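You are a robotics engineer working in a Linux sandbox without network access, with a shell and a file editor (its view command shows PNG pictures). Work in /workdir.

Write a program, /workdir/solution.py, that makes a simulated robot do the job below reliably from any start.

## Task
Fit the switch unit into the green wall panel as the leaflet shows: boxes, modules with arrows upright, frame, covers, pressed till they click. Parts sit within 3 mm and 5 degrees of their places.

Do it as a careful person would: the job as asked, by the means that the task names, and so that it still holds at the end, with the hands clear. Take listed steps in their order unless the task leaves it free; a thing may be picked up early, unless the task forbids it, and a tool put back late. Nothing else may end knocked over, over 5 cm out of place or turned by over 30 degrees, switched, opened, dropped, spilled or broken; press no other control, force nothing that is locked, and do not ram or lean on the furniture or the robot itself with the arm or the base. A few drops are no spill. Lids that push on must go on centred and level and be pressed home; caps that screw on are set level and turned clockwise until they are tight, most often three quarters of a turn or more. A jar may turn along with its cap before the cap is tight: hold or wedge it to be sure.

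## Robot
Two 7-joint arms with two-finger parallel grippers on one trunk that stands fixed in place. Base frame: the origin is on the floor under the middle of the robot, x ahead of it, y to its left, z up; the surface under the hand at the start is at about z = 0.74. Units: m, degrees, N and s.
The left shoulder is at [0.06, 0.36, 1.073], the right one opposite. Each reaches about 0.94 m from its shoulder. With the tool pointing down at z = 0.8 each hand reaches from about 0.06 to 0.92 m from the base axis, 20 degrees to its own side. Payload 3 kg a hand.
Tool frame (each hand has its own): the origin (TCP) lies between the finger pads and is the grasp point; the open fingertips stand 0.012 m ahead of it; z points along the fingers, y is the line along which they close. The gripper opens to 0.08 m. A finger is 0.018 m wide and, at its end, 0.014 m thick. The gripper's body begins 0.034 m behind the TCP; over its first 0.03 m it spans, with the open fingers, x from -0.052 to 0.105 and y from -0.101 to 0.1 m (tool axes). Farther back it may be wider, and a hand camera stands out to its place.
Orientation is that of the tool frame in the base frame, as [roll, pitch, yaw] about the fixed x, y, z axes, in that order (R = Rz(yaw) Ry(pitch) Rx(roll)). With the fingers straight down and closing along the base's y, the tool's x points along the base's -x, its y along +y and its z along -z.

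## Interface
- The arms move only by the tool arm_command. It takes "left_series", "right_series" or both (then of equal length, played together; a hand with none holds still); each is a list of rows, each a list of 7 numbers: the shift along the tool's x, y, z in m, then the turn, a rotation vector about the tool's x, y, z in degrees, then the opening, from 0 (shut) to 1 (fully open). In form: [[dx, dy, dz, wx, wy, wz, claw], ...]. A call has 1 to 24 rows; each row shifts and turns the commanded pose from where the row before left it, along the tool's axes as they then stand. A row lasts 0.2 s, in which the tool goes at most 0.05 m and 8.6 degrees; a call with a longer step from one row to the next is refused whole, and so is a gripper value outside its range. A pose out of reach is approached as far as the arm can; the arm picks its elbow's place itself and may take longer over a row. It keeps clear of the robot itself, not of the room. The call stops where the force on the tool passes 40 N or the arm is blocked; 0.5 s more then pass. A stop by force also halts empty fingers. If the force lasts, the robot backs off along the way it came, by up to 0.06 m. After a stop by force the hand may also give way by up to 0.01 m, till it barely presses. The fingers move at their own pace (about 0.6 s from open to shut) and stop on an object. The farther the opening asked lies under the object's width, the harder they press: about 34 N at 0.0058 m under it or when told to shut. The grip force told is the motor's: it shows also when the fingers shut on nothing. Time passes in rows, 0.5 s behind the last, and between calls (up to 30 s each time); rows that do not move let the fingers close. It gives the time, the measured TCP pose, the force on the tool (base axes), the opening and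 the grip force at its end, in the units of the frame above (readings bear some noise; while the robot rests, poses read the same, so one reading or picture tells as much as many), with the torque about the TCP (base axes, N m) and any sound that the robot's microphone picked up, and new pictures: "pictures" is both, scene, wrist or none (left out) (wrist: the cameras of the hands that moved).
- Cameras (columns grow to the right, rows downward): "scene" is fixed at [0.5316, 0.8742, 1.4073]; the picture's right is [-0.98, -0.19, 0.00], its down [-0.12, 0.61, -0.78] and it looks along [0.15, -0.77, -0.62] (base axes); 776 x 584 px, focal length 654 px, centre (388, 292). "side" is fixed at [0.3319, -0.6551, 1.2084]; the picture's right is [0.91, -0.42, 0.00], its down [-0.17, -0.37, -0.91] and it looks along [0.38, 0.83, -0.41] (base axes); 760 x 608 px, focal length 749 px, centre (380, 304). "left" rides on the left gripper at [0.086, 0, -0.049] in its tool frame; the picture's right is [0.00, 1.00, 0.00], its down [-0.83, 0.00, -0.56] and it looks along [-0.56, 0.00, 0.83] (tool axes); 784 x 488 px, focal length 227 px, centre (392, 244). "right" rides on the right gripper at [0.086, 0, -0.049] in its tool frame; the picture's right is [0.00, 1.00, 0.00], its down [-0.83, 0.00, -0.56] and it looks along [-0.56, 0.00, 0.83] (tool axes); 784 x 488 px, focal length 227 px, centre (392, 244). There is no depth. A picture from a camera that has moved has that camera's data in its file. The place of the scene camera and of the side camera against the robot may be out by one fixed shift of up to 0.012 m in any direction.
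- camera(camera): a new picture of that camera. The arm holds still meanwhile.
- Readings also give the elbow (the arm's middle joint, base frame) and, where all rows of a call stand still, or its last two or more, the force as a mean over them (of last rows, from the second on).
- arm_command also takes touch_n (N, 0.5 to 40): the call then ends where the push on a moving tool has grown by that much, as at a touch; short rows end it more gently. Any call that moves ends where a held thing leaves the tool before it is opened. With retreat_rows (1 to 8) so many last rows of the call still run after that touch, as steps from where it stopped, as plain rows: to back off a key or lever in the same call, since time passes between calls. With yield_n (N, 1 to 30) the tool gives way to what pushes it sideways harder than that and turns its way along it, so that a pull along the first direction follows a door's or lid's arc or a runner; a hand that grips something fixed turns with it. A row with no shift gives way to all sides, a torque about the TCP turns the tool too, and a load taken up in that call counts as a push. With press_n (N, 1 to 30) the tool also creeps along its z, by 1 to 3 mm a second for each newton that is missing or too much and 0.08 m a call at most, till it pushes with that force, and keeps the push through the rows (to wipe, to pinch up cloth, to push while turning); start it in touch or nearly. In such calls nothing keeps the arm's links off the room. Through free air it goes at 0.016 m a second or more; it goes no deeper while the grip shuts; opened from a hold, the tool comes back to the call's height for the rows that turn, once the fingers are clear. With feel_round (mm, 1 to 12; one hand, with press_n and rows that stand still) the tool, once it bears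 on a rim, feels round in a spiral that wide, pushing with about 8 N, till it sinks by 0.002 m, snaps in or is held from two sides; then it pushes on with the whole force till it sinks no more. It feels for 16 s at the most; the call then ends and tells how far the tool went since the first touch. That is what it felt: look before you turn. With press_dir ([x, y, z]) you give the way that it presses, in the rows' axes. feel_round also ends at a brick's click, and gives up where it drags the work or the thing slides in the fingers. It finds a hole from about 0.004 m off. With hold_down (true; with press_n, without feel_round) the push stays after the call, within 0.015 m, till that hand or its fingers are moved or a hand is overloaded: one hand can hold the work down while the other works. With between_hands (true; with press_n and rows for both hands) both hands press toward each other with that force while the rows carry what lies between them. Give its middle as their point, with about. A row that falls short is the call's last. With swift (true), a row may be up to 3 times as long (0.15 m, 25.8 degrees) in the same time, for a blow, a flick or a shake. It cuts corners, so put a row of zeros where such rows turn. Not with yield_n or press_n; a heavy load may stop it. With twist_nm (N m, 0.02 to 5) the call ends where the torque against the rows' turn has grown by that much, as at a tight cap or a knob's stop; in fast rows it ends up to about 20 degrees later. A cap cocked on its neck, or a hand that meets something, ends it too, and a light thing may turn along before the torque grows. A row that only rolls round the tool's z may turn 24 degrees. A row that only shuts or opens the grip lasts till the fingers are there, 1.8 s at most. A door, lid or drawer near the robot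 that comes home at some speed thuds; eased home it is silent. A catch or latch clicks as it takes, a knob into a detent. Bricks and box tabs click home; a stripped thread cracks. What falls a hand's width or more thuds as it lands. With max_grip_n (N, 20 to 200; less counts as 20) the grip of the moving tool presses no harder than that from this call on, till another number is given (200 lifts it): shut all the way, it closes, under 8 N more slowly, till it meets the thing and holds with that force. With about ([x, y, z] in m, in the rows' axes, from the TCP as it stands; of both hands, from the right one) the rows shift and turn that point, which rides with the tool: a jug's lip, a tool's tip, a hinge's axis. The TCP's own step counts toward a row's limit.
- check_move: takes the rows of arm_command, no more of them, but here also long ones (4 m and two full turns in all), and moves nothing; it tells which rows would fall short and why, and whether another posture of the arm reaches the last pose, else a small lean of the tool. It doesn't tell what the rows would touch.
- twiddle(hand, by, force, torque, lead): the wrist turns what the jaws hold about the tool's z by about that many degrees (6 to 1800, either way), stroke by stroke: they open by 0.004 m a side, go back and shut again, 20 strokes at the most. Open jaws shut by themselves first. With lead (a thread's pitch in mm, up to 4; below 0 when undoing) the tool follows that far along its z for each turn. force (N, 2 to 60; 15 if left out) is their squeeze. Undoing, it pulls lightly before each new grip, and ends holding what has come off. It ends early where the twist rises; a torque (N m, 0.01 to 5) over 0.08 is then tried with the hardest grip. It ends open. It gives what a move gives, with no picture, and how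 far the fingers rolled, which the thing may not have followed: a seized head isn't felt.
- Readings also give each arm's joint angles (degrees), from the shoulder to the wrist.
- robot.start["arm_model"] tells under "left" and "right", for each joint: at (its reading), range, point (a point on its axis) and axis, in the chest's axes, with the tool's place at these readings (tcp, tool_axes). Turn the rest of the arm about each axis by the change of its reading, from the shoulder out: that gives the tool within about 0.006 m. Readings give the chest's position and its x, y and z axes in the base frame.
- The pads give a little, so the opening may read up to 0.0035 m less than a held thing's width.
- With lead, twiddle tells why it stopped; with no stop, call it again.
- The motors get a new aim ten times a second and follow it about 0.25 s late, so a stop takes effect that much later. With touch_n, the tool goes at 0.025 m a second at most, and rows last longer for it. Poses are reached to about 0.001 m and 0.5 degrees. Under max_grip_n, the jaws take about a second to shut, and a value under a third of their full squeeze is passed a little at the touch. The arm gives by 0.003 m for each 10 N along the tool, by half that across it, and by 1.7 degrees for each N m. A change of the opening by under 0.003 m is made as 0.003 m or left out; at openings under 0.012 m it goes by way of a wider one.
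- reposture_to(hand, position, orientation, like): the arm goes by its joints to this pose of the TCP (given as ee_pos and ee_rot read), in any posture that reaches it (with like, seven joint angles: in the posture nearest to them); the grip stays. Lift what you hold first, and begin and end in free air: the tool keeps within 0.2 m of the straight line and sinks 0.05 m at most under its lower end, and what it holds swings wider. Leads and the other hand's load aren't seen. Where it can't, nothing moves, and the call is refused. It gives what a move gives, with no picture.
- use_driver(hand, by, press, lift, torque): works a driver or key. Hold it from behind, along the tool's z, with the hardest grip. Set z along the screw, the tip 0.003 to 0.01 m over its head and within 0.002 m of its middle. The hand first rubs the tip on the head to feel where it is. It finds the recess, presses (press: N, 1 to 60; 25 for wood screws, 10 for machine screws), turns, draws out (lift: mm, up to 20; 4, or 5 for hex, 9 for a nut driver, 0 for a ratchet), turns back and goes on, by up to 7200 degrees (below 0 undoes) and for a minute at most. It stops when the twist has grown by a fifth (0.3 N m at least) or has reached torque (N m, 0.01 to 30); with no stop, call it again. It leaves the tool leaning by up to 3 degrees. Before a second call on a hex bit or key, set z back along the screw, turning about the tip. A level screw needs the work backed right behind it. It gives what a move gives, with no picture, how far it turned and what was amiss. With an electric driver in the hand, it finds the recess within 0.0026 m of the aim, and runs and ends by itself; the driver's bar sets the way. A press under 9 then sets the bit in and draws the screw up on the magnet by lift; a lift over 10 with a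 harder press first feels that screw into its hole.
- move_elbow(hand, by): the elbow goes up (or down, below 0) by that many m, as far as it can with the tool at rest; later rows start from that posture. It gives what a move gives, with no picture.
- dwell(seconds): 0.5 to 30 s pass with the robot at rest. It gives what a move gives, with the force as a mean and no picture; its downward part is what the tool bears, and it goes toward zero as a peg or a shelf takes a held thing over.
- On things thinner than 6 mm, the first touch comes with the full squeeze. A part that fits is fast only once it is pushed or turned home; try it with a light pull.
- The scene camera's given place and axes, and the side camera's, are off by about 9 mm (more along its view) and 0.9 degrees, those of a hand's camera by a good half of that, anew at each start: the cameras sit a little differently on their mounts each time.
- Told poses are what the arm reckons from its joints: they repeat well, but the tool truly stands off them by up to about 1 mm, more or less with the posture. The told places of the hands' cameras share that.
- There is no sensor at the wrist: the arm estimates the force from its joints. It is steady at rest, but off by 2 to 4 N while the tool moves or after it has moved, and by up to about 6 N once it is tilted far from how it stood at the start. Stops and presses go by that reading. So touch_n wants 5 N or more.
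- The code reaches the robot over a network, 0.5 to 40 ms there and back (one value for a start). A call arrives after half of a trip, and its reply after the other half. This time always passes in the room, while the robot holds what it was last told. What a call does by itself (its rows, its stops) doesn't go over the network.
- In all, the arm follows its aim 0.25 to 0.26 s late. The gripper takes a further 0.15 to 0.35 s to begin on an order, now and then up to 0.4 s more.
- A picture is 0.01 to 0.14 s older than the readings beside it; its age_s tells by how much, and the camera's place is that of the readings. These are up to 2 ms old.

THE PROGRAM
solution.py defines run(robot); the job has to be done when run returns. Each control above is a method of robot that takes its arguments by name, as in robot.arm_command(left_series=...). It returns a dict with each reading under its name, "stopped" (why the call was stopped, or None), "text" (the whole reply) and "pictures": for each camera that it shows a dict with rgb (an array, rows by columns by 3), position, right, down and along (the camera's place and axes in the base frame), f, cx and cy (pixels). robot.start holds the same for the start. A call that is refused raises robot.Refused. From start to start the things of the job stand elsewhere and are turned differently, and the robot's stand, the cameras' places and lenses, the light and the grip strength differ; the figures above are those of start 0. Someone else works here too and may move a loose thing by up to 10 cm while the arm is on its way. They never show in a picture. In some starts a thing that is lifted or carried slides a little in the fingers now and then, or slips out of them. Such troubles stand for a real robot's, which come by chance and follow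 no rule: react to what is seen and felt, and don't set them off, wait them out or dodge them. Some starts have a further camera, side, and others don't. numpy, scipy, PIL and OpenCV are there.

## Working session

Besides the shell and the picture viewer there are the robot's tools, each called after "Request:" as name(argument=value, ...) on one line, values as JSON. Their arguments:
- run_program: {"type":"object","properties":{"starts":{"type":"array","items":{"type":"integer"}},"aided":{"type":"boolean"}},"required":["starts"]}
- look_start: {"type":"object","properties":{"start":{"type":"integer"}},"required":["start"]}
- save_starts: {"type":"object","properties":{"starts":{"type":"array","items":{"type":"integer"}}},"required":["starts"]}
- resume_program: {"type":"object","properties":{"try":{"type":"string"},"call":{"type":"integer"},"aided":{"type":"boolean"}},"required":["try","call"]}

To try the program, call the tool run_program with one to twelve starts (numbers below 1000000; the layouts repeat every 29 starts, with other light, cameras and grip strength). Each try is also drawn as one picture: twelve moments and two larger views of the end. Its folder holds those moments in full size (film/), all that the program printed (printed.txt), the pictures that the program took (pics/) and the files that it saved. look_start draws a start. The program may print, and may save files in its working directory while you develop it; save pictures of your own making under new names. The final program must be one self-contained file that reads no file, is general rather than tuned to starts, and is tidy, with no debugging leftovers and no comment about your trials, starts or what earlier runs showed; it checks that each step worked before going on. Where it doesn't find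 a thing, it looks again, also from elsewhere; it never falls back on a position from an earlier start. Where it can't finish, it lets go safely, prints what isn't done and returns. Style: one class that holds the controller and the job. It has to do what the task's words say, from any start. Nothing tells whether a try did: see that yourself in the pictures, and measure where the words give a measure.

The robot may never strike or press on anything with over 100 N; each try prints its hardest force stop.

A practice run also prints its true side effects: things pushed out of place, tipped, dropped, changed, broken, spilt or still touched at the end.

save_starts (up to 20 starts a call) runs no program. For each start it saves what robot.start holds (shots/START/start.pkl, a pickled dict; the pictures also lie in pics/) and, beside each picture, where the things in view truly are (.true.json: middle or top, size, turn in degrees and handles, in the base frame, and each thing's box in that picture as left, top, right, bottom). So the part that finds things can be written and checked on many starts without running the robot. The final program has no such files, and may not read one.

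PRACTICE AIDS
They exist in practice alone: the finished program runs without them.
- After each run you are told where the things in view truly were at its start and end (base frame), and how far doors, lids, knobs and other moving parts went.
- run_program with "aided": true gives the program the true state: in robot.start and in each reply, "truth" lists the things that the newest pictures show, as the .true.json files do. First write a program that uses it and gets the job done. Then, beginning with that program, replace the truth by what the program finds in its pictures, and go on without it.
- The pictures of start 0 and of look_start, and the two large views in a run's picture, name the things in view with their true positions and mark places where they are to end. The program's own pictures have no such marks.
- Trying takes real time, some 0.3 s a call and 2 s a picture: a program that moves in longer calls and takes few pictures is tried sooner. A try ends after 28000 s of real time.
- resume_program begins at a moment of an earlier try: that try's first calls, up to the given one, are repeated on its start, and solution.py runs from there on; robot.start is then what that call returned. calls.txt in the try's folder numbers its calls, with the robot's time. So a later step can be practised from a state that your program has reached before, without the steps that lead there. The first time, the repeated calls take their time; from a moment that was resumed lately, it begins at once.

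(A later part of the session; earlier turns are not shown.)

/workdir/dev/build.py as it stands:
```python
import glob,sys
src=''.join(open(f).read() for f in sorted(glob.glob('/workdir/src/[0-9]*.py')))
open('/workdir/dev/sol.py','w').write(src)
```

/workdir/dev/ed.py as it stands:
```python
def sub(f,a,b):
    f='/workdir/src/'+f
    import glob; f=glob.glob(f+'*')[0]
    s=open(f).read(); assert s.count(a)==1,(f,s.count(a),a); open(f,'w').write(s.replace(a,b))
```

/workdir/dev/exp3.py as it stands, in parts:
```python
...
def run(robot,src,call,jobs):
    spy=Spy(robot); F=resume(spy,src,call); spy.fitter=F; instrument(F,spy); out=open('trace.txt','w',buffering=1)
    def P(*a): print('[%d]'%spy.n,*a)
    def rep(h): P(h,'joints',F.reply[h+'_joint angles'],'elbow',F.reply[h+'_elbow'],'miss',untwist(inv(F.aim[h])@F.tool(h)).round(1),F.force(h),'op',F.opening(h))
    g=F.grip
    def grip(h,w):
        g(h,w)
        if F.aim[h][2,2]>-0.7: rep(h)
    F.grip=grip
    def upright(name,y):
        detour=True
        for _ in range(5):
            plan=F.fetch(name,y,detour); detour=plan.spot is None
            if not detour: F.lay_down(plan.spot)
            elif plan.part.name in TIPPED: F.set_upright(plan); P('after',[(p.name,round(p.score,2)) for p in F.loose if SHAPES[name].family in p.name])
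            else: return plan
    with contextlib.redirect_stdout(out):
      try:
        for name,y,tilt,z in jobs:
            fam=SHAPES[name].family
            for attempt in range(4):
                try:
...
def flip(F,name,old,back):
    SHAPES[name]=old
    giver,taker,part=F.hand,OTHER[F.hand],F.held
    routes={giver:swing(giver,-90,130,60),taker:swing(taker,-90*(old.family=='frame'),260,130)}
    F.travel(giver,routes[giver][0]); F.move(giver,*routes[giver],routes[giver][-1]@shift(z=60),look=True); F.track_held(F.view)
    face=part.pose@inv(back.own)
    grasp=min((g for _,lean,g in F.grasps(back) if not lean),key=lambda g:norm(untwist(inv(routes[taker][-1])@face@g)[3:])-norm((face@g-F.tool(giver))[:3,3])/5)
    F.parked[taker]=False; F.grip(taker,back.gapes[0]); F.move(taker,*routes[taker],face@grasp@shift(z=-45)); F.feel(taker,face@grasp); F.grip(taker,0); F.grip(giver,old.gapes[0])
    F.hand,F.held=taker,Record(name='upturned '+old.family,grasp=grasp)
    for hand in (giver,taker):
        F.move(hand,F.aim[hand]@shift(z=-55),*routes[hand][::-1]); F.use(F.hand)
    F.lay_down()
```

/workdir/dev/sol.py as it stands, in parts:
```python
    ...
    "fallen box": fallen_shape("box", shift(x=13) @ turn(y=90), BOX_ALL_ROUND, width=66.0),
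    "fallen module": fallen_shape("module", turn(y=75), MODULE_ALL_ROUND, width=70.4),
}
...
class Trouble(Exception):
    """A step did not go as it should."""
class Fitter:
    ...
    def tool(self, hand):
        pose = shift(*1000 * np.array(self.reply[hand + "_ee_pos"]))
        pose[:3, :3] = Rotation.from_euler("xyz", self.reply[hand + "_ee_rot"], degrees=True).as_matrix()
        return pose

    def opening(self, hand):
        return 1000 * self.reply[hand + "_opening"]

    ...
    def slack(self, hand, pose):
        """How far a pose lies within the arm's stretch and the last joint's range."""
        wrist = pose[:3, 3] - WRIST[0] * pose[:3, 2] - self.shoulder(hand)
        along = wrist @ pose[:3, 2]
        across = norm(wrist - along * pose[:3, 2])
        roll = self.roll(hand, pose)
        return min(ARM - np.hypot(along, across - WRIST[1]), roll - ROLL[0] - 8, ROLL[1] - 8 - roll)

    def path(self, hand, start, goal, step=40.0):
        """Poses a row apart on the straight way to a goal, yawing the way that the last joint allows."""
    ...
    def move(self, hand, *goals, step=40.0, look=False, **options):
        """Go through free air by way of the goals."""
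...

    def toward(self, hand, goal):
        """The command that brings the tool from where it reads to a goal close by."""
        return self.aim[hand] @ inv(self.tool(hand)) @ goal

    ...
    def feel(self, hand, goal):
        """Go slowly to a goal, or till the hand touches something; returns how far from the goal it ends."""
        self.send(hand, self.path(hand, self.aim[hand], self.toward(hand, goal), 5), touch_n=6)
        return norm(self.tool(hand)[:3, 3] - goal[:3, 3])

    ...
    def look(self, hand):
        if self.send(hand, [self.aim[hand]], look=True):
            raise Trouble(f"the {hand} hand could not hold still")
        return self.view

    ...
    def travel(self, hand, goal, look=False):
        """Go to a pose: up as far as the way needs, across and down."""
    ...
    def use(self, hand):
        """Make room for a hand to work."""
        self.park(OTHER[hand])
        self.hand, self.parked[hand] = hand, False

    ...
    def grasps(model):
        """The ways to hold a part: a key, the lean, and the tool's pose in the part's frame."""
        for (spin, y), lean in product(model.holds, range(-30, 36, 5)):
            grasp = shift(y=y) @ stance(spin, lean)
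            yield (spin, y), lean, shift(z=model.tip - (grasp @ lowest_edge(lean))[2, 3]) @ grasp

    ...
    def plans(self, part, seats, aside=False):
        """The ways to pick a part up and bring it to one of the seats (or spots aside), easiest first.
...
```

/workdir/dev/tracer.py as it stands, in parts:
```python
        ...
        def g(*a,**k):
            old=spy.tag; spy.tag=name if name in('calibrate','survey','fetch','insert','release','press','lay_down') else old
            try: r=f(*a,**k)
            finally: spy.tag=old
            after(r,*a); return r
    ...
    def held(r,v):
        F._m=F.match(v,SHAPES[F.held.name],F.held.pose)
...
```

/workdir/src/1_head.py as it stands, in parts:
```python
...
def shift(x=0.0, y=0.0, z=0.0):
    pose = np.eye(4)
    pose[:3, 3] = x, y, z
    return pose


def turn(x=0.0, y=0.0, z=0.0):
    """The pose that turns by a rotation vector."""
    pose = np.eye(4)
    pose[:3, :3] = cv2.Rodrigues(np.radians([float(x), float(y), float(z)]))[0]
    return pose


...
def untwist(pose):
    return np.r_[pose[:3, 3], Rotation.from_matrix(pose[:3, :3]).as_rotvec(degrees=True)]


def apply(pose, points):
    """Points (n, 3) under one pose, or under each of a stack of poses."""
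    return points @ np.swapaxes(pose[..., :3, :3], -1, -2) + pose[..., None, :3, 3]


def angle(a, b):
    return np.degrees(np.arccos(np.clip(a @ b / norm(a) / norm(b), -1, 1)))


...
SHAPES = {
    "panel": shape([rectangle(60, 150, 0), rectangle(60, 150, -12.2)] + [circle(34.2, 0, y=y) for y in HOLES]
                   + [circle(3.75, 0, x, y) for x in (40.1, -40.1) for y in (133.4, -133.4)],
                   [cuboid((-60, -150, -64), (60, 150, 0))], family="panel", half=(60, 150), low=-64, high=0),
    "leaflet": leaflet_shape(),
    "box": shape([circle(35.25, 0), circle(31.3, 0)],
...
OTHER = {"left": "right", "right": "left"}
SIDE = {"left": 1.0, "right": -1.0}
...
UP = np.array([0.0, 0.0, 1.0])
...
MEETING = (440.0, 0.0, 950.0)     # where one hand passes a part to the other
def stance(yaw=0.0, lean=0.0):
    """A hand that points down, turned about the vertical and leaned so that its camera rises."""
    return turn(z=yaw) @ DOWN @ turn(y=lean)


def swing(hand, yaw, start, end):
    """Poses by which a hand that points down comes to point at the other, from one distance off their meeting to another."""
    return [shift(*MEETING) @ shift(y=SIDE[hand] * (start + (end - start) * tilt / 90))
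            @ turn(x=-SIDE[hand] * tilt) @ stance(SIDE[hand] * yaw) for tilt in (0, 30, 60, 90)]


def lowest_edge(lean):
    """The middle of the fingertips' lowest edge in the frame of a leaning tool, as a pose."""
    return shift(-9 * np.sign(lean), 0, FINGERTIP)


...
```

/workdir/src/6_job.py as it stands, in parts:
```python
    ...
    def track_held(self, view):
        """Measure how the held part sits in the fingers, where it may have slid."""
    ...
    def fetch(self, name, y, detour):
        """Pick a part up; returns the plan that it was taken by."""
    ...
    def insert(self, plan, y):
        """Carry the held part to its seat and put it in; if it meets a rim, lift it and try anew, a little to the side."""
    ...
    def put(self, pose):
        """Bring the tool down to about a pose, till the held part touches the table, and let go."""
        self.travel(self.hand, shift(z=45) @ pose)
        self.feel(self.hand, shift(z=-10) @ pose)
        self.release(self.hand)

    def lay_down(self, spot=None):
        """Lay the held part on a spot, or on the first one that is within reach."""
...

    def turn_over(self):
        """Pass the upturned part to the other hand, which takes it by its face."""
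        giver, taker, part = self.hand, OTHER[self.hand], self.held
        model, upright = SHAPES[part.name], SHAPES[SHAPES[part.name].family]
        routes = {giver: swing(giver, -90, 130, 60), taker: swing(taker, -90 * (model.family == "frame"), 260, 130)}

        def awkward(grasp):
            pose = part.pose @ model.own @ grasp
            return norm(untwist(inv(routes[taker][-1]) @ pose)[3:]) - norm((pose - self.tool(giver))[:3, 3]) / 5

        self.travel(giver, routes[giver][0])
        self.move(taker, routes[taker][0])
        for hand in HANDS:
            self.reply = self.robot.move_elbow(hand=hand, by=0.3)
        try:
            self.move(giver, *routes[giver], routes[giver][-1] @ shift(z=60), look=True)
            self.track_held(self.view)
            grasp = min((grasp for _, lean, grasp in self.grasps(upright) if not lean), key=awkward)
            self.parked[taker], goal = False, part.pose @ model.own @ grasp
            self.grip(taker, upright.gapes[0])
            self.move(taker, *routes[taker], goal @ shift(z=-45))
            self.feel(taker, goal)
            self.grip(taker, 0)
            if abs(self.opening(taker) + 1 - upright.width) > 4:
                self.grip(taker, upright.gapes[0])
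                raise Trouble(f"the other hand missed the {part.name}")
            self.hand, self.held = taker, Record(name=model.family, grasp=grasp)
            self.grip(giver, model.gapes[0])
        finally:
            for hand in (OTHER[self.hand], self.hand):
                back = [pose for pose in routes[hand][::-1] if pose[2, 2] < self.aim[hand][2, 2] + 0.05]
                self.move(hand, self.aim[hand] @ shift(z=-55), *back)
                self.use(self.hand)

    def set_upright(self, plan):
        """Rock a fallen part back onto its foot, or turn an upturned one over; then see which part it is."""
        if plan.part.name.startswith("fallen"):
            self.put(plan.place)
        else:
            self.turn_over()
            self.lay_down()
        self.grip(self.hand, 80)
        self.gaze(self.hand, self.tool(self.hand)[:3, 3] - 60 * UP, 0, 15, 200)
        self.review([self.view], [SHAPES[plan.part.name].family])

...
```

```bash
cd /workdir && python3 - <<'EOF'
import sys; sys.path.insert(0,'/workdir/dev')
from ed import sub
s=open('src/6_job.py').read()
a=s.index("    def turn_over(self):"); b=s.index("    def set_upright(self, plan):")
s=s[:a]+'''    def turn_over(self):
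        """Pass the upturned part to the other hand, which takes it by its face."""
        giver, taker, part = self.hand, OTHER[self.hand], self.held
        model, upright = SHAPES[part.name], SHAPES[SHAPES[part.name].family]
        yaws = {giver: -90, taker: -90 * (model.family == "frame")}

        def awkward(grasp):
            pose = part.pose @ model.own @ grasp
            return norm(untwist(inv(self.aim[taker]) @ pose)[3:]) - norm((pose - self.tool(giver))[:3, 3]) / 5

        self.travel(giver, meeting(giver, yaws[giver], 0, 200))
        try:
            self.swing(giver, yaws[giver], 90, 0)
            self.track_held(self.look(giver))
            self.grip(taker, upright.gapes[0])
            self.move(taker, meeting(taker, yaws[taker], 0, 280))
            self.swing(taker, yaws[taker], 90, 150)
            grasp = min((grasp for _, lean, grasp in self.grasps(upright) if not lean), key=awkward)
            self.move(taker, part.pose @ model.own @ grasp @ shift(z=-45))
            self.feel(taker, part.pose @ model.own @ grasp)
            self.grip(taker, 0)
            if abs(self.opening(taker) + 1 - upright.width) > 4:
                self.grip(taker, upright.gapes[0])
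                raise Trouble(f"the other hand missed the {part.name}")
            self.hand, self.held = taker, Record(name=model.family, grasp=grasp)
            self.grip(giver, model.gapes[0])
        finally:
            for hand in (OTHER[self.hand], self.hand):
                if angle(-self.aim[hand][:3, 2], UP) > 45:
                    self.move(hand, self.aim[hand] @ shift(z=-100))
                    self.swing(hand, yaws[hand], 0, 240)
                self.use(self.hand)

'''+s[b:]
open('src/6_job.py','w').write(s)
s=open('src/1_head.py').read()
a=s.index("def swing("); b=s.index("def lowest_edge(")
s=s[:a]+'''def meeting(hand, yaw, tilt, distance):
    """A hand on its own side of the meeting place, tilted from pointing down toward the other."""
    return shift(*MEETING) @ shift(y=SIDE[hand] * distance) @ turn(x=-SIDE[hand] * tilt) @ stance(SIDE[hand] * yaw)


'''+s[b:]
open('src/1_head.py','w').write(s)
sub('2','''    def toward(self, hand, goal):''','''    def swing(self, hand, yaw, tilt, distance):
        """Go by the joints to a pose at the meeting place, with the elbow high and the forearm rolled by the tilt."""
        pose = meeting(hand, yaw, tilt, distance)
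        joints = [0, 10, 15, 145, 1.15 * tilt, 65, yaw - 0.8 * tilt]
        angles = Rotation.from_matrix(pose[:3, :3]).as_euler("xyz", degrees=True)
        self.reply = self.robot.reposture_to(hand=hand, position=(pose[:3, 3] / 1000).tolist(), orientation=angles.tolist(), like=joints)
        self.aim[hand], self.parked[hand] = self.tool(hand), False
        if self.reply["stopped"]:
            raise Trouble(f"the {hand} hand was stopped: {self.reply['stopped']}")

    def toward(self, hand, goal):''')
s=open('dev/exp3.py').read()
a=s.index("    routes={giver"); 
s=s[:a]+'''    yaws={giver:-90,taker:-90*(old.family=='frame')}
    F.travel(giver,meeting(giver,-90,0,200)); F.swing(giver,-90,90,0); F.track_held(F.look(giver))
    face=part.pose@inv(back.own); F.grip(taker,back.gapes[0]); F.move(taker,meeting(taker,yaws[taker],0,280)); F.swing(taker,yaws[taker],90,150)
    grasp=min((g for _,lean,g in F.grasps(back) if not lean),key=lambda g:norm(untwist(inv(F.aim[taker])@face@g)[3:])-norm((face@g-F.tool(giver))[:3,3])/5)
    F.move(taker,face@grasp@shift(z=-45)); F.feel(taker,face@grasp); F.grip(taker,0); F.grip(giver,old.gapes[0])
    F.hand,F.held=taker,Record(name='upturned '+old.family,grasp=grasp)
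    for hand in (giver,taker):
        F.move(hand,F.aim[hand]@shift(z=-100)); F.swing(hand,yaws[hand],0,240); F.use(F.hand)
    F.lay_down()
def topple(F,name,spin,xy,upright,y):
    """put the held part down, take it with a lean, and lay it on its side"""
    F.lay_down(); part=[p for p in F.loose if p.name==name and p.pose[0,3]<400][0]; model=SHAPES[name]; g=F.grasps
    F.loose=[p for p in F.loose if p is part or p.name!=name]
    F.grasps=lambda m:[x for x in g(m) if x[1]==-20]
    F.choose,c=lambda n,y,d:F.plans(part,[part.pose])[0],F.choose
    F.fetch(name,y,False); F.grasps=g; F.choose=c
    pose=shift(*xy,0)@stance(spin,48); e=apply(pose@inv(F.held.grasp),SHAPES['fallen '+model.family].edges[:,:3]@SHAPES['fallen '+model.family].own[:3,:3]-SHAPES['fallen '+model.family].own[:3,3]@SHAPES['fallen '+model.family].own[:3,:3])
    F.put(shift(z=F.table-e[:,2].min())@pose)
'''
s=s.replace("            else:\n                r=","            elif tilt=='side': topple(F,name,z[0],z[1:],upright,y)\n            else:\n                r=")
s=s.replace("    F.grip=grip\n","    F.grip=grip\n    sw=F.swing\n    def swing(h,*a):\n        t=F.reply['time']; sw(h,*a); P('swing',a,'%.1fs'%(F.reply['time']-t),untwist(inv(meeting(h,*a))@F.tool(h)).round(1),F.reply[h+'_joint angles'],F.reply[h+'_elbow'])\n    F.swing=swing\n")
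open('dev/exp3.py','w').write(s)
EOF
python3 dev/build.py && cat > solution.py <<'EOF'
import sys; sys.path.insert(0,'/workdir/dev')
import exp3
def run(robot):
    exp3.run(robot,'018_start2111',22,[('dimmer module',0,180,0),('dimmer module',0,'side',(180,380,50)),('dimmer module',0,'side',(-90,380,20)),('dimmer module',0,'side',(90,380,60)),('dimmer module',0,None,0),('box',0,'side',(180,380,160)),('box',0,'side',(-90,380,120)),('box',0,'side',(90,380,160)),('box',0,None,0)])
EOF
```

```text
(no output)
```

Request:
resume_program(try="018_start2111", call=22, aided=true)

```text
start 2111: the program ran to its end; ended at 329 s after 104 calls; force stops 0; side effects: dimmer module is still touched; picture: runs/024_start2111/film.png
truly, at the start (base frame, m): grey triple frame middle [0.7, 0.05, 0.764], turned -90.0 degrees; orange cavity box middle [0.525, 0.267, 0.775], turned -90.0 degrees; orange cavity box middle [0.525, 0.37, 0.775], turned -90.0 degrees; orange cavity box middle [0.63, 0.267, 0.775], turned -90.0 degrees; black switch module middle [0.439, -0.291, 0.76], turned 112.0 degrees; rocker cover middle [0.74, 0.322, 0.761], turned -16.0 degrees; blue dimmer module middle [0.736, -0.17, 0.772], turned -65.0 degrees; knob cover middle [0.687, -0.278, 0.764], turned -131.0 degrees; red socket module middle [0.428, -0.116, 0.76], turned 164.0 degrees; socket cover middle [0.715, 0.22, 0.761], turned -90.0 degrees; green wall panel middle [0.55, 0.05, 0.784], turned -90.0 degrees; switch kit board middle [0.61, 0.05, 0.75], turned -90.0 degrees
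truly, at the end (base frame, m): grey triple frame middle [0.7, 0.05, 0.764], turned -90.0 degrees; orange cavity box middle [0.525, 0.267, 0.775], turned -90.0 degrees; orange cavity box middle [0.525, 0.37, 0.775], turned -90.0 degrees; orange cavity box middle [0.63, 0.267, 0.775], turned -90.0 degrees; black switch module middle [0.439, -0.291, 0.76], turned 112.0 degrees; rocker cover middle [0.74, 0.322, 0.761], turned -16.0 degrees; blue dimmer module middle [0.36, 0.049, 0.779], turned -180.0 degrees; knob cover middle [0.687, -0.278, 0.764], turned -131.0 degrees; red socket module middle [0.428, -0.116, 0.76], turned 164.0 degrees; socket cover middle [0.715, 0.22, 0.761], turned -90.0 degrees; green wall panel middle [0.55, 0.05, 0.784], turned -90.0 degrees; switch kit board middle [0.61, 0.05, 0.75], turned -90.0 degrees
/workdir/dev/exp3.py:54: UserWarning: Gimbal lock detected. Setting third angle to zero since it is not possible to uniquely determine all angles.
  F.travel(giver,meeting(giver,-90,0,200)); F.swing(giver,-90,90,0); F.track_held(F.look(giver))
/workdir/dev/sol.py:1247: UserWarning: Gimbal lock detected. Setting third angle to zero since it is not possible to uniquely determine all angles.
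  self.swing(giver, yaws[giver], 90, 0)
```

```bash
cd /workdir && grep -v "feel miss\|stopped in row" runs/024_start2111/trace.txt | cut -c1-300
```

```text
[0 119s] PLAN dimmer module 0 right (0, 0) lean 0 cost 3 gape 62 
[3 128s]  confirm True dimmer module 0.98 736.42 -170.20 780.66 yaw 25.2 tilt 0.1
[7 134s]  fetched op 41.4
[7] === HOLDING dimmer module right
[9] swing (-90, 90, 0) 2.7s [ 0.1 -0.6 -0.3 -0.2  0.1 -0.1] [-2.4, 16.6, 26.0, 142.5, 108.6, 75.1, -161.5] [0.2231, -0.3309, 1.355]
[13] swing (0, 90, 150) 2.1s [-0.3 -0.3  0.1  0.   0.1  0.1] [-18.5, 12.1, 18.9, 148.8, 88.6, 86.4, -70.2] [0.204, 0.3801, 1.3661]
[16] left joints [-8.8, 15.4, 27.4, 145.3, 105.1, 77.8, -72.1] elbow [0.219, 0.3461, 1.358] miss [ 0.2  0.2  0.1  0.1 -0.3  0.1] [ 1.4  2.4 -0.7] op 55.300000000000004
[17] right joints [-2.4, 16.7, 26.0, 142.5, 108.7, 75.5, -161.4] elbow [0.223, -0.3308, 1.3541] miss [-0.4  0.4  0.2  0.1 -0.1  0.1] [ 1.1 -1.7 -2.4] op 62.5
[19] swing (-90, 0, 240) 2.8s [-0.1 -0.3 -0.1  0.2  0.2 -0. ] [2.4, -14.9, 15.9, 154.6, 6.0, 39.8, -76.8] [0.054, -0.338, 1.399]
[22] swing (0, 0, 240) 3.2s [ 0.   0.   0.   0.1  0.2 -0. ] [2.1, -14.8, 16.1, 154.4, 6.5, 40.2, 12.8] [0.0549, 0.3371, 1.399]
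[28] === DROPPED [('black switch module', [0.439, -0.291, 0.76], 0), ('blue dimmer module', [0.361, 0.05, 0.76], 180), ('red socket module', [0.428, -0.116, 0.76], 0)]
[28] [('socket module', np.float64(0.83), array([ 427.67, -116.23,  768.01])), ('upturned module', np.float64(0.74), array([360.4 ,  50.12, 753.73])), ('switch module', np.float64(0.73), array([ 439.13, -292.09,  768.43]))]
[28 176s] PLAN dimmer module 0 left (0, 0) lean 0 cost 0 gape 74 
[30 182s]  confirm True upturned module 0.94 360.95 49.99 753.18 yaw 1.0 tilt 0.6
[34 188s]  fetched op 55.300000000000004
[36] swing (-90, 90, 0) 3.4s [ 0.  -0.1 -0.2  0.2  0.   0. ] [-0.8, 16.4, 24.5, 142.6, 108.9, 75.7, -161.3] [0.222, 0.328, 1.355]
[39] swing (0, 90, 150) 2.5s [-0.4  0.2 -0.1  0.1  0.  -0. ] [-12.9, 11.6, 13.3, 148.9, 89.2, 87.4, -70.2] [0.203, -0.3732, 1.3659]
[42] right joints [-3.1, 13.6, 22.2, 145.5, 105.3, 77.5, -71.0] elbow [0.2099, -0.337, 1.3622] miss [ 0.9 -0.7  0.1  0.1 -0.1 -0. ] [ 2.7 -3.8 -2.4] op 41.4
[43] left joints [-0.8, 16.4, 24.5, 142.7, 109.1, 75.8, -161.5] elbow [0.222, 0.328, 1.355] miss [ 0.  -0.4  0.1 -0.1 -0.   0. ] [ 3.2  0.8 -2.8] op 74.30000000000001
[45] swing (-90, 0, 240) 2.8s [ 0.   0.2 -0.3  0.1 -0.1  0.1] [2.0, -14.9, 16.2, 154.5, 6.6, 40.0, -77.4] [0.0551, 0.3371, 1.399]
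[48] swing (0, 0, 240) 3.2s [ 0.1 -0.5 -0.4  0.1  0.   0. ] [2.3, -15.0, 15.9, 154.6, 6.2, 40.0, 13.0] [0.0539, -0.3381, 1.399]
[54] after [('socket module', np.float64(0.83)), ('dimmer module', np.float64(0.82)), ('switch module', np.float64(0.73))]
[54 231s] PLAN dimmer module 0 right (90, 0) lean 0 cost 0 gape 62 
[56 238s]  confirm True dimmer module 0.87 360.54 50.34 768.80 yaw 0.0 tilt 0.6
[60 243s]  fetched op 41.4
[60] === HOLDING dimmer module right
[66 255s]  confirm True dimmer module 1.06 360.59 50.40 768.84 yaw 0.1 tilt 0.2
[70 260s]  fetched op 41.4
[74] right joints [55.8, 28.6, 3.7, 131.8, -102.4, 42.3, -26.7] elbow [0.181, -0.1719, 1.3111] miss [-0.5  0.7 -1.  -0.   0.  -0. ] [ 0.  -0.6 -0.3] op 50.4
[76] right joints [55.1, 21.3, 4.2, 135.0, -97.8, 41.4, -32.7] elbow [0.1651, -0.1989, 1.337] miss [-0.4  0.5 -0.6 -0.   0.  -0. ] [-0.9 -1.4 -2. ] op 79.9
[78] === DROPPED [('black switch module', [0.439, -0.291, 0.76], 0), ('blue dimmer module', [0.401, 0.05, 0.771], 72), ('red socket module', [0.428, -0.116, 0.76], 0)]
[78] [('fallen module', np.float64(0.84), array([393.3 ,  50.73, 772.16])), ('socket module', np.float64(0.84), array([ 428.39, -116.38,  769.25])), ('switch module', np.float64(0.73), array([ 439.13, -292.09,  768.43]))]
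[78 281s] PLAN dimmer module 0 right (180, 0) lean 0 cost 1 gape 80 
[79 286s]  confirm True fallen module 1.08 393.40 50.37 773.46 yaw -179.8 tilt 3.4
[83 292s]  fetched op 70.0
[88] after [('socket module', np.float64(0.84)), ('dimmer module', np.float64(0.82)), ('switch module', np.float64(0.73))]
[88 301s] PLAN dimmer module 0 right (180, 0) lean 0 cost 4 gape 62 
[90 305s]  confirm True dimmer module 1.07 393.44 46.42 768.68 yaw -179.2 tilt 0.3
[94 310s]  fetched op 41.4
[94] === HOLDING dimmer module right
[100 324s]  confirm True dimmer module 1.07 360.06 49.30 768.78 yaw -89.4 tilt 0.1
[104 329s]  fetched op 41.4
Traceback (most recent call last):
  File "/workdir/dev/exp3.py", line 40, in run
    elif tilt=='side': topple(F,name,z[0],z[1:],upright,y)
                       ~~~~~~^^^^^^^^^^^^^^^^^^^^^^^^^^^^^
  File "/workdir/dev/exp3.py", line 70, in topple
    F.put(shift(z=F.table-e[:,2].min())@pose)
    ~~~~~^^^^^^^^^^^^^^^^^^^^^^^^^^^^^^^^^^^^
  File "/workdir/dev/sol.py", line 1220, in put
    self.travel(self.hand, shift(z=45) @ pose)
    ~~~~~~~~~~~^^^^^^^^^^^^^^^^^^^^^^^^^^^^^^^
  File "/workdir/dev/sol.py", line 944, in travel
    raise Trouble(f"the {hand} hand has no free way")
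sol.Trouble: the right hand has no free way
```

```bash
cd /workdir && python3 - <<'EOF'
import sys; sys.path.insert(0,'/workdir/dev')
from ed import sub
sub('1','turn(y=75), MODULE','turn(y=72), MODULE')
sub('6','self.swing(giver, yaws[giver], 90, 0)','self.swing(giver, yaws[giver], 88, 0)')
sub('6','self.swing(taker, yaws[taker], 90, 150)','self.swing(taker, yaws[taker], 88, 150)')
s=open('dev/exp3.py').read()
s=s.replace("F.swing(giver,-90,90,0)","F.swing(giver,-90,88,0)").replace("yaws[taker],90,150","yaws[taker],88,150")
s=s.replace("    pose=shift(*xy,0)@stance(spin,48); e=","    spin=[spin+d for d in (0,20,-20,40,-40,60,-60,90,-90) if F.slack(F.hand,shift(*xy,790)@stance(spin+d,48))>15][0]\n    pose=shift(*xy,0)@stance(spin,48); e=")
open('dev/exp3.py','w').write(s)
EOF
python3 dev/build.py && cat > solution.py <<'EOF'
import sys; sys.path.insert(0,'/workdir/dev')
import exp3
def run(robot):
    exp3.run(robot,'018_start2111',22,[('box',0,'side',(180,380,160)),('box',0,'side',(-90,380,120)),('box',0,'side',(90,380,160)),('box',0,'side',(0,330,160)),('box',0,None,0),('dimmer module',0,'side',(-90,380,-20)),('dimmer module',0,'side',(90,380,-40)),('dimmer module',0,'side',(0,330,-40)),('dimmer module',0,None,0)])
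EOF
```

```text
(no output)
```

Request:
resume_program(try="018_start2111", call=22, aided=true)

```text
start 2111: the program ran to its end; ended at 813 s after 213 calls; force stops 0; side effects: none; picture: runs/025_start2111/film.png
truly, at the start (base frame, m): grey triple frame middle [0.7, 0.05, 0.764], turned -90.0 degrees; orange cavity box middle [0.525, 0.267, 0.775], turned -90.0 degrees; orange cavity box middle [0.525, 0.37, 0.775], turned -90.0 degrees; orange cavity box middle [0.63, 0.267, 0.775], turned -90.0 degrees; black switch module middle [0.439, -0.291, 0.76], turned 112.0 degrees; rocker cover middle [0.74, 0.322, 0.761], turned -16.0 degrees; blue dimmer module middle [0.736, -0.17, 0.772], turned -65.0 degrees; knob cover middle [0.687, -0.278, 0.764], turned -131.0 degrees; red socket module middle [0.428, -0.116, 0.76], turned 164.0 degrees; socket cover middle [0.715, 0.22, 0.761], turned -90.0 degrees; green wall panel middle [0.55, 0.05, 0.784], turned -90.0 degrees; switch kit board middle [0.61, 0.05, 0.75], turned -90.0 degrees
truly, at the end (base frame, m): grey triple frame middle [0.7, 0.05, 0.764], turned -90.0 degrees; orange cavity box middle [0.31, 0.161, 0.763], turned -52.0 degrees; orange cavity box middle [0.525, 0.37, 0.775], turned -90.0 degrees; orange cavity box middle [0.36, 0.054, 0.763], turned -64.0 degrees; black switch module middle [0.439, -0.291, 0.76], turned 112.0 degrees; rocker cover middle [0.74, 0.322, 0.761], turned -16.0 degrees; blue dimmer module middle [0.393, -0.005, 0.771], turned 140.0 degrees; knob cover middle [0.687, -0.278, 0.764], turned -131.0 degrees; red socket module middle [0.428, -0.116, 0.76], turned 164.0 degrees; socket cover middle [0.715, 0.22, 0.761], turned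 -90.0 degrees; green wall panel middle [0.55, 0.05, 0.784], turned -90.0 degrees; switch kit board middle [0.61, 0.05, 0.75], turned -90.0 degrees; switch unit leaflet middle [0.921, 0.05, 0.873], turned -92.0 degrees
```

```bash
cd /workdir && grep -v "feel miss\|stopped in row\|joints" runs/025_start2111/trace.txt | cut -c1-250
```

```text
[0 119s] PLAN box 0 left (240, 0) lean 0 cost 0 gape 80 
[2 122s]  confirm True box 1.06 630.28 266.50 798.76 yaw -5.0 tilt 0.0
[6 128s]  fetched op 65.9
[6] === HOLDING box left
[11 140s]  confirm True box 1.13 361.04 50.84 786.88 yaw 45.2 tilt 0.1
[15 145s]  fetched op 66.8
[21] === DROPPED [('orange cavity box', [0.525, 0.267, 0.775], 0), ('orange cavity box', [0.525, 0.37, 0.775], 0), ('orange cavity box', [0.432, 0.163, 0.763], 0)]
[21] [('box', np.float64(0.9), array([431.76, 163.59, 786.54])), ('box', np.float64(0.6), array([524.77, 267.74, 798.38]))]
[21 161s] PLAN box 0 left (270, 0) lean 0 cost 0 gape 80 
[22 169s]  confirm True box 1.07 525.30 266.59 798.58 yaw 5.0 tilt 0.3
[26 174s]  fetched op 66.8
[26] === HOLDING box left
[31 186s]  confirm True box 1.16 362.19 51.48 786.88 yaw 0.2 tilt 0.1
[35 192s]  fetched op 66.8
[40] === DROPPED [('orange cavity box', [0.363, 0.172, 0.763], 0), ('orange cavity box', [0.525, 0.37, 0.775], 0), ('orange cavity box', [0.436, 0.169, 0.763], 0)]
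[40] [('box', np.float64(0.86), array([435.73, 169.14, 786.66])), ('box', np.float64(0.84), array([362.52, 171.55, 786.42]))]
[40 206s] PLAN box 0 left (330, 0) lean 0 cost 0 gape 80 
[41 212s]  confirm True box 1.01 363.47 171.19 786.75 yaw -5.0 tilt 0.2
[45 218s]  fetched op 67.0
[45] === HOLDING box left
[50 228s]  confirm True box 1.09 361.08 48.92 786.64 yaw -44.8 tilt 0.1
[54 233s]  fetched op 66.8
[59] === DROPPED [('orange cavity box', [0.321, 0.125, 0.763], 0), ('orange cavity box', [0.525, 0.37, 0.775], 0), ('orange cavity box', [0.437, 0.17, 0.763], 0)]
[59] [('box', np.float64(0.96), array([320.4 , 124.99, 786.38])), ('box', np.float64(0.92), array([436.71, 169.87, 786.67])), ('fallen box', np.float64(0.33), array([517.71, 322.59, 786.47]))]
[62 258s] survey ('left', ['box'], 0, 250) ['box 0.96 437,169,786 y2 t0', 'box 0.96 525,371,798 y5 t0', 'frame 0.87 699,50,770 y0 t0', 'socket module 0.83 428,-116,768 y-106 t1', 'knob cover 0.80 687,-278,766 y49 t1', 'dimmer module 0.75 736,-171,782
[62 258s] PLAN box 0 left (0, 0) lean 5 cost 7 gape 80 
[64 270s]  confirm True box 1.13 437.28 169.29 786.93 yaw 2.5 tilt 0.2
[68 276s]  fetched op 66.10000000000001
[68] === HOLDING box left
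[73 286s]  confirm True box 1.06 361.39 50.81 786.75 yaw -89.8 tilt 0.1
[77 292s]  fetched op 65.69999999999999
[82] === DROPPED [('orange cavity box', [0.262, 0.162, 0.763], 0), ('orange cavity box', [0.525, 0.37, 0.775], 0), ('orange cavity box', [0.391, 0.151, 0.763], 180)]
[82] [('upturned box', np.float64(0.88), array([391.42, 151.74, 785.1 ]))]
[82 302s] PLAN box 0 left (30, 0) lean 0 cost 0 gape 80 
[83 307s]  confirm True upturned box 0.96 392.61 150.99 785.85 yaw 0.0 tilt 0.5
[87 313s]  fetched op 65.3
[89] swing (-90, 88, 0) 3.7s [-0.2 -0.1 -0.4 -0.1  0.1  0.1] [1.2, 14.9, 23.1, 143.0, 109.3, 73.9, -160.4] [0.2139, 0.3253, 1.3589]
[92] swing (0, 88, 150) 2.3s [-0.3  0.6  0.1  0.2 -0.  -0.1] [-12.6, 10.1, 13.7, 149.3, 89.2, 85.4, -69.3] [0.1961, -0.37, 1.37]
[98] swing (-90, 0, 240) 2.8s [-0.6  0.1  0.1  0.1 -0.1 -0.1] [2.8, -14.7, 15.5, 154.5, 6.3, 40.0, -76.9] [0.0549, 0.3381, 1.3989]
[101] swing (0, 0, 240) 3.3s [ 0.3 -0.2  0.3  0.1  0.2 -0.2] [2.0, -14.8, 16.3, 154.5, 6.3, 40.2, 12.7] [0.0551, -0.337, 1.3991]
[106] after [('box', np.float64(0.98)), ('box', np.float64(0.97))]
[106 357s] PLAN box 0 right (120, 0) lean 0 cost 0 gape 80 
[107 364s]  confirm True box 1.12 262.18 161.37 788.08 yaw 2.5 tilt 0.2
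[111 370s]  fetched op 66.19999999999999
[111] === HOLDING box right
[115 377s] PLAN dimmer module 0 right (0, 0) lean 0 cost 1 gape 62 
[117 382s]  confirm True dimmer module 1.02 736.26 -170.20 780.53 yaw 25.1 tilt 0.1
[121 388s]  fetched op 41.4
[121] === HOLDING dimmer module right
[127 400s]  confirm True dimmer module 1.06 310.99 -60.04 768.87 yaw 89.9 tilt 0.1
[131 404s]  fetched op 41.4
[139] === DROPPED [('black switch module', [0.439, -0.291, 0.76], 0), ('blue dimmer module', [0.393, -0.005, 0.771], 72), ('red socket module', [0.428, -0.116, 0.76], 0)]
[139] [('fallen module', np.float64(0.86), array([387.54, -11.59, 774.42])), ('socket module', np.float64(0.83), array([ 428.18, -116.26,  769.28])), ('switch module', np.float64(0.73), array([ 439.13, -292.09,  768.43]))]
[139] TROUBLE there is no way to take the fallen module
[143 442s] survey ('right', ['module'], 0, 250) ['box 0.98 362,51,788 y-3 t0', 'frame 0.87 699,50,770 y0 t0', 'socket module 0.83 428,-116,769 y-105 t1', 'knob cover 0.80 687,-278,766 y49 t1', 'switch module 0.73 439,-292,768 y-158 t1', 'socket cover
[148 467s] survey ('left', ['module'], 0, 250) ['box 0.98 362,51,788 y-3 t0', 'frame 0.87 699,50,770 y0 t0', 'socket module 0.83 428,-116,769 y-105 t1', 'knob cover 0.80 687,-278,766 y49 t1', 'switch module 0.73 439,-292,768 y-158 t1', 'socket cover 
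[153 492s] survey ('right', ['module'], 0, 0) ['box 0.98 362,51,788 y-3 t0', 'frame 0.87 699,50,770 y0 t0', 'socket module 0.83 428,-116,769 y-105 t1', 'knob cover 0.80 687,-278,766 y49 t1', 'switch module 0.73 439,-292,768 y-158 t1', 'socket cover 0
[158 519s] survey ('left', ['module'], 0, 0) ['box 0.98 362,51,788 y-3 t0', 'frame 0.87 699,50,770 y0 t0', 'socket module 0.83 428,-116,769 y-105 t1', 'knob cover 0.80 687,-278,766 y49 t1', 'switch module 0.73 439,-292,768 y-158 t1', 'socket cover 0.
[163 545s] survey ('right', ['module'], -130, 150) ['box 0.98 362,51,788 y-3 t0', 'frame 0.87 699,50,770 y0 t0', 'fallen module 0.84 387,-11,774 y-130 t0', 'socket module 0.83 428,-116,769 y-105 t1', 'knob cover 0.80 687,-278,766 y49 t1', 'switch mod
[163] TROUBLE there is no way to take the fallen module
[168 573s] survey ('right', ['module'], 0, 250) ['box 0.98 362,51,788 y-3 t0', 'frame 0.87 699,50,770 y0 t0', 'socket module 0.83 427,-116,768 y-106 t0', 'knob cover 0.80 687,-278,766 y49 t1', 'switch module 0.73 439,-292,768 y-158 t1', 'socket cover
[173 599s] survey ('left', ['module'], 0, 250) ['box 0.98 362,51,788 y-3 t0', 'frame 0.87 699,50,770 y0 t0', 'socket module 0.83 427,-116,768 y-106 t0', 'knob cover 0.80 687,-278,766 y49 t1', 'switch module 0.73 439,-292,768 y-158 t1', 'socket cover 
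[178 627s] survey ('right', ['module'], 0, 0) ['box 0.98 362,51,788 y-3 t0', 'frame 0.87 699,50,770 y0 t0', 'socket module 0.83 427,-116,768 y-106 t0', 'knob cover 0.80 687,-278,766 y49 t1', 'switch module 0.73 439,-292,768 y-158 t1', 'socket cover 0
[183 653s] survey ('left', ['module'], 0, 0) ['box 0.98 362,51,788 y-3 t0', 'frame 0.87 699,50,770 y0 t0', 'socket module 0.83 427,-116,768 y-106 t0', 'knob cover 0.80 687,-278,766 y49 t1', 'switch module 0.73 439,-292,768 y-158 t1', 'socket cover 0.
[188 678s] survey ('right', ['module'], -130, 150) ['box 0.98 362,51,788 y-3 t0', 'frame 0.87 699,50,770 y0 t0', 'fallen module 0.86 388,-11,773 y-130 t0', 'socket module 0.83 427,-116,768 y-106 t0', 'knob cover 0.80 687,-278,766 y49 t1', 'switch mod
[188] TROUBLE there is no way to take the fallen module
[193 707s] survey ('right', ['module'], 0, 250) ['box 0.98 362,51,788 y-3 t0', 'frame 0.87 699,50,770 y0 t0', 'socket module 0.83 427,-116,768 y-106 t0', 'knob cover 0.80 687,-278,766 y49 t1', 'switch module 0.73 439,-292,768 y-158 t1', 'socket cover
[198 734s] survey ('left', ['module'], 0, 250) ['box 0.98 362,51,788 y-3 t0', 'frame 0.87 699,50,770 y0 t0', 'socket module 0.83 427,-116,768 y-106 t0', 'knob cover 0.80 687,-278,766 y49 t1', 'switch module 0.73 439,-292,768 y-158 t1', 'socket cover 
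[203 761s] survey ('right', ['module'], 0, 0) ['box 0.98 362,51,788 y-3 t0', 'frame 0.87 699,50,770 y0 t0', 'socket module 0.83 427,-116,768 y-106 t0', 'knob cover 0.80 687,-278,766 y49 t1', 'switch module 0.73 439,-292,768 y-158 t1', 'socket cover 0
[208 788s] survey ('left', ['module'], 0, 0) ['box 0.98 362,51,788 y-3 t0', 'frame 0.87 699,50,770 y0 t0', 'socket module 0.83 427,-116,768 y-106 t0', 'knob cover 0.80 687,-278,766 y49 t1', 'switch module 0.73 439,-292,768 y-158 t1', 'socket cover 0.
[213 813s] survey ('right', ['module'], -130, 150) ['box 0.98 362,51,788 y-3 t0', 'frame 0.87 699,50,770 y0 t0', 'socket module 0.83 427,-116,768 y-106 t0', 'fallen module 0.83 388,-11,774 y-130 t1', 'knob cover 0.80 687,-278,766 y49 t1', 'switch mod
[213] TROUBLE there is no way to take the fallen module
[213] === HOLDING dimmer module right
Traceback (most recent call last):
  File "/workdir/dev/exp3.py", line 40, in run
    elif tilt=='side': topple(F,name,z[0],z[1:],upright,y)
                       ~~~~~~^^^^^^^^^^^^^^^^^^^^^^^^^^^^^
  File "/workdir/dev/exp3.py", line 64, in topple
    F.lay_down(); part=[p for p in F.loose if p.name==name and p.pose[0,3]<400][0]; model=SHAPES[name]; g=F.grasps
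    ~~~~~~~~~~^^
  File "/workdir/dev/tracer.py", line 12, in g
    try: r=f(*a,**k)
           ~^^^^^^^^
  File "/workdir/dev/sol.py", line 1228, in lay_down
    spots = [spot for spot in self.spots(part.name) if self.slack(hand, spot @ part.grasp) > 10]
                                         ^^^^^^^^^
AttributeError: 'NoneType' object has no attribute 'name'
```

```bash
cd /workdir && sed -i "s/x\[1\]==-20/x[1]==(-30 if name=='box' else -20)/; s/pose=shift(\*xy,0)@stance(spin,48)/pose=shift(*xy,0)@stance(spin,54 if name=='box' else 48)/" dev/exp3.py && cat > solution.py <<'EOF'
import sys; sys.path.insert(0,'/workdir/dev')
import exp3
def run(robot):
    exp3.run(robot,'018_start2111',22,[('dimmer module',0,'side',(-90,380,20)),('dimmer module',0,'side',(90,380,20)),('dimmer module',0,'side',(0,330,40)),('dimmer module',0,'side',(-140,380,130)),('dimmer module',0,90,990),('box',0,'side',(180,330,160)),('box',0,'side',(-90,380,120)),('box',0,'side',(90,380,160)),('box',0,None,0)])
EOF
```

```text
(no output)
```

Request:
resume_program(try="018_start2111", call=22, aided=true)

```text
start 2111: the program ran to its end; ended at 463 s after 155 calls; force stops 1, the hardest at 40 N; side effects: none; picture: runs/026_start2111/film.png
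truly, at the start (base frame, m): grey triple frame middle [0.7, 0.05, 0.764], turned -90.0 degrees; orange cavity box middle [0.525, 0.267, 0.775], turned -90.0 degrees; orange cavity box middle [0.525, 0.37, 0.775], turned -90.0 degrees; orange cavity box middle [0.63, 0.267, 0.775], turned -90.0 degrees; black switch module middle [0.439, -0.291, 0.76], turned 112.0 degrees; rocker cover middle [0.74, 0.322, 0.761], turned -16.0 degrees; blue dimmer module middle [0.736, -0.17, 0.772], turned -65.0 degrees; knob cover middle [0.687, -0.278, 0.764], turned -131.0 degrees; red socket module middle [0.428, -0.116, 0.76], turned 164.0 degrees; socket cover middle [0.715, 0.22, 0.761], turned -90.0 degrees; green wall panel middle [0.55, 0.05, 0.784], turned -90.0 degrees; switch kit board middle [0.61, 0.05, 0.75], turned -90.0 degrees
truly, at the end (base frame, m): grey triple frame middle [0.7, 0.05, 0.764], turned -90.0 degrees; orange cavity box middle [0.525, 0.267, 0.775], turned -90.0 degrees; orange cavity box middle [0.525, 0.37, 0.775], turned -90.0 degrees; orange cavity box middle [0.36, 0.106, 0.763], turned -40.0 degrees; black switch module middle [0.439, -0.291, 0.76], turned 112.0 degrees; rocker cover middle [0.74, 0.322, 0.761], turned -16.0 degrees; blue dimmer module middle [0.349, -0.083, 0.76], turned 60.0 degrees; knob cover middle [0.687, -0.278, 0.764], turned -131.0 degrees; red socket module middle [0.428, -0.116, 0.76], turned 165.0 degrees; socket cover middle [0.715, 0.22, 0.761], turned -90.0 degrees; green wall panel middle [0.55, 0.05, 0.784], turned -90.0 degrees; switch kit board middle [0.61, 0.05, 0.75], turned -90.0 degrees
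```

```bash
cd /workdir && grep -v "feel miss\|stopped in row\|joints\|swing" runs/026_start2111/trace.txt | cut -c1-220
```

```text
[0 119s] PLAN dimmer module 0 right (0, 0) lean 0 cost 3 gape 62 
[3 128s]  confirm True dimmer module 1.02 737.61 -170.20 780.28 yaw 25.2 tilt 0.1
[7 134s]  fetched op 41.4
[7] === HOLDING dimmer module right
[13 146s]  confirm True dimmer module 0.83 360.35 47.63 768.79 yaw 90.4 tilt 0.4
[17 151s]  fetched op 41.4
[25] === DROPPED [('black switch module', [0.439, -0.291, 0.76], 0), ('blue dimmer module', [0.393, 0.036, 0.771], 72), ('red socket module', [0.428, -0.116, 0.76], 0)]
[25] [('fallen module', np.float64(0.91), array([388.08,  30.12, 772.52])), ('socket module', np.float64(0.85), array([ 428.16, -116.32,  769.33])), ('switch module', np.float64(0.73), array([ 439.13, -292.09,  768.43]))
[25 173s] PLAN dimmer module 0 right (180, 0) lean 5 cost 28 gape 80 
[26 180s]  confirm True fallen module 1.05 388.18 29.85 773.61 yaw -130.0 tilt 0.5
[30 187s]  fetched op 69.8
[35] after [('socket module', np.float64(0.85)), ('dimmer module', np.float64(0.79)), ('switch module', np.float64(0.73))]
[35 197s] PLAN dimmer module 0 right (90, 0) lean 0 cost 4 gape 62 
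[37 202s]  confirm True dimmer module 1.05 381.84 80.81 768.49 yaw -124.3 tilt 0.2
[41 207s]  fetched op 41.4
[41] === HOLDING dimmer module right
[47 221s]  confirm True dimmer module 1.08 360.42 49.47 768.59 yaw 0.4 tilt 0.1
[51 227s]  fetched op 41.4
[57] === DROPPED [('black switch module', [0.439, -0.291, 0.76], 0), ('blue dimmer module', [0.381, -0.001, 0.771], 72), ('red socket module', [0.428, -0.116, 0.76], 0)]
[57] [('socket module', np.float64(0.85), array([ 428.16, -116.32,  769.33])), ('fallen module', np.float64(0.77), array([380.96,   6.18, 774.57])), ('switch module', np.float64(0.73), array([ 439.13, -292.09,  768.43]))
[57 243s] PLAN dimmer module 0 left (180, 0) lean 0 cost 19 gape 80 
[60 254s]  confirm True fallen module 1.01 380.95 5.79 772.93 yaw 90.8 tilt 0.6
[64 260s]  fetched op 70.0
[69] after [('socket module', np.float64(0.85)), ('dimmer module', np.float64(0.75)), ('switch module', np.float64(0.73))]
[69 272s] PLAN dimmer module 0 left (270, 0) lean 0 cost 2 gape 62 
[71 276s]  confirm True dimmer module 1.00 356.56 16.94 767.54 yaw 88.8 tilt 0.2
[75 282s]  fetched op 41.4
[75] === HOLDING dimmer module left
[81 296s]  confirm True dimmer module 1.03 361.99 50.29 767.70 yaw 0.5 tilt 0.2
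[85 301s]  fetched op 41.4
[91] === DROPPED [('black switch module', [0.439, -0.291, 0.76], 0), ('blue dimmer module', [0.309, 0.04, 0.771], 72), ('red socket module', [0.428, -0.116, 0.76], 0)]
[91] [('socket module', np.float64(0.85), array([ 428.16, -116.32,  769.33])), ('fallen module', np.float64(0.78), array([317.45,  39.53, 770.92])), ('switch module', np.float64(0.73), array([ 439.13, -292.09,  768.43]))
[91 313s] PLAN dimmer module 0 left (180, 0) lean 0 cost 0 gape 80 
[93 323s]  confirm True fallen module 0.97 316.55 39.54 772.33 yaw 0.4 tilt 0.4
[97 329s]  fetched op 70.0
[103] after [('socket module', np.float64(0.85)), ('switch module', np.float64(0.73)), ('dimmer module', np.float64(0.71))]
[103 344s] PLAN dimmer module 0 left (0, 0) lean 0 cost 1 gape 62 
[105 348s]  confirm True dimmer module 1.01 279.66 54.20 767.49 yaw -0.4 tilt 0.0
[109 353s]  fetched op 41.4
[109] === HOLDING dimmer module left
[115 365s]  confirm True dimmer module 1.01 360.38 49.81 767.92 yaw -89.8 tilt 0.4
[119 371s]  fetched op 41.4
[125] === DROPPED [('black switch module', [0.439, -0.291, 0.76], 0), ('blue dimmer module', [0.395, 0.143, 0.771], 72), ('red socket module', [0.428, -0.116, 0.76], 0)]
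[125] [('socket module', np.float64(0.85), array([ 428.16, -116.32,  769.33])), ('fallen module', np.float64(0.77), array([390.62, 141.07, 769.89])), ('switch module', np.float64(0.73), array([ 439.13, -292.09,  768.43])
[125 387s] PLAN dimmer module 0 left (180, 0) lean 0 cost 15 gape 80 
[126 394s]  confirm True fallen module 0.76 392.95 142.18 769.56 yaw -138.1 tilt 3.7
[130 401s]  fetched op 70.0
[135] after [('socket module', np.float64(0.85)), ('switch module', np.float64(0.73)), ('dimmer module', np.float64(0.72))]
[135 412s] PLAN dimmer module 0 left (0, 0) lean 0 cost 3 gape 62 
[137 420s]  confirm True dimmer module 0.86 366.52 112.07 767.84 yaw -141.3 tilt 1.4
[141 426s]  fetched op 41.4
[141] === HOLDING dimmer module left
      call 144 t 432.7 |  ['heard: thud']
[146] === DROPPED [('black switch module', [0.439, -0.291, 0.76], 0), ('blue dimmer module', [0.349, -0.083, 0.76], 180), ('red socket module', [0.428, -0.116, 0.76], 0)]
[146] [('socket module', np.float64(0.85), array([ 428.16, -116.32,  769.33])), ('upturned module', np.float64(0.77), array([349.07, -83.34, 754.04])), ('switch module', np.float64(0.73), array([ 439.13, -292.09,  768.43
[146 440s] PLAN box 0 left (240, 0) lean 0 cost 0 gape 80 
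[147 448s]  confirm True box 1.05 630.31 266.85 798.61 yaw -5.0 tilt 0.1
[151 454s]  fetched op 65.9
[151] === HOLDING box left
Traceback (most recent call last):
  File "/workdir/dev/exp3.py", line 40, in run
    elif tilt=='side': topple(F,name,z[0],z[1:],upright,y)
                       ~~~~~~^^^^^^^^^^^^^^^^^^^^^^^^^^^^^
  File "/workdir/dev/exp3.py", line 68, in topple
    F.fetch(name,y,False); F.grasps=g; F.choose=c
    ~~~~~~~^^^^^^^^^^^^^^
  File "/workdir/dev/tracer.py", line 12, in g
    try: r=f(*a,**k)
           ~^^^^^^^^
  File "/workdir/dev/sol.py", line 1143, in fetch
    plan = self.choose(name, y, detour)
  File "/workdir/dev/exp3.py", line 67, in <lambda>
    F.choose,c=lambda n,y,d:F.plans(part,[part.pose])[0],F.choose
                            ~~~~~~~~~~~~~~~~~~~~~~~~~^^^
IndexError: list index out of range
```

```bash
cd /workdir && grep -n -B2 -A2 "force on the tool passed\|too hard\|40 N\|over" runs/026_start2111/trace.txt | cut -c1-220 | head -20; grep "stopped in row" runs/026_start2111/trace.txt | cut -c1-150 | grep -v "changed by"; sed -i "s/(-30 if name=='box' else -20)/(-25 if name=='box' else -20)/; s/54 if name=='box'/58 if name=='box'/" dev/exp3.py && cat > solution.py <<'EOF'
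import sys; sys.path.insert(0,'/workdir/dev')
import exp3
def run(robot):
    exp3.run(robot,'018_start2111',22,[('box',0,'side',(180,330,100)),('box',0,'side',(-90,360,20)),('box',0,'side',(90,360,60)),('box',0,None,0)])
EOF
```

```text
47-[69 272s] PLAN dimmer module 0 left (270, 0) lean 0 cost 2 gape 62 
48-[71 276s]  confirm True dimmer module 1.00 356.56 16.94 767.54 yaw 88.8 tilt 0.2
49:      call 73 t 279.0 | stopped in row 4 (left hand): the force on the tool passed its limit at 40 N (the readings are from after the  []
50-[73 279s]    feel miss 0.8 -0.13 0.70 0.36 F [-0.1 -2.3 -0.9]
51-[75 282s]  fetched op 41.4
      call 73 t 279.0 | stopped in row 4 (left hand): the force on the tool passed its limit at 40 N (the readings are from after the  []
```

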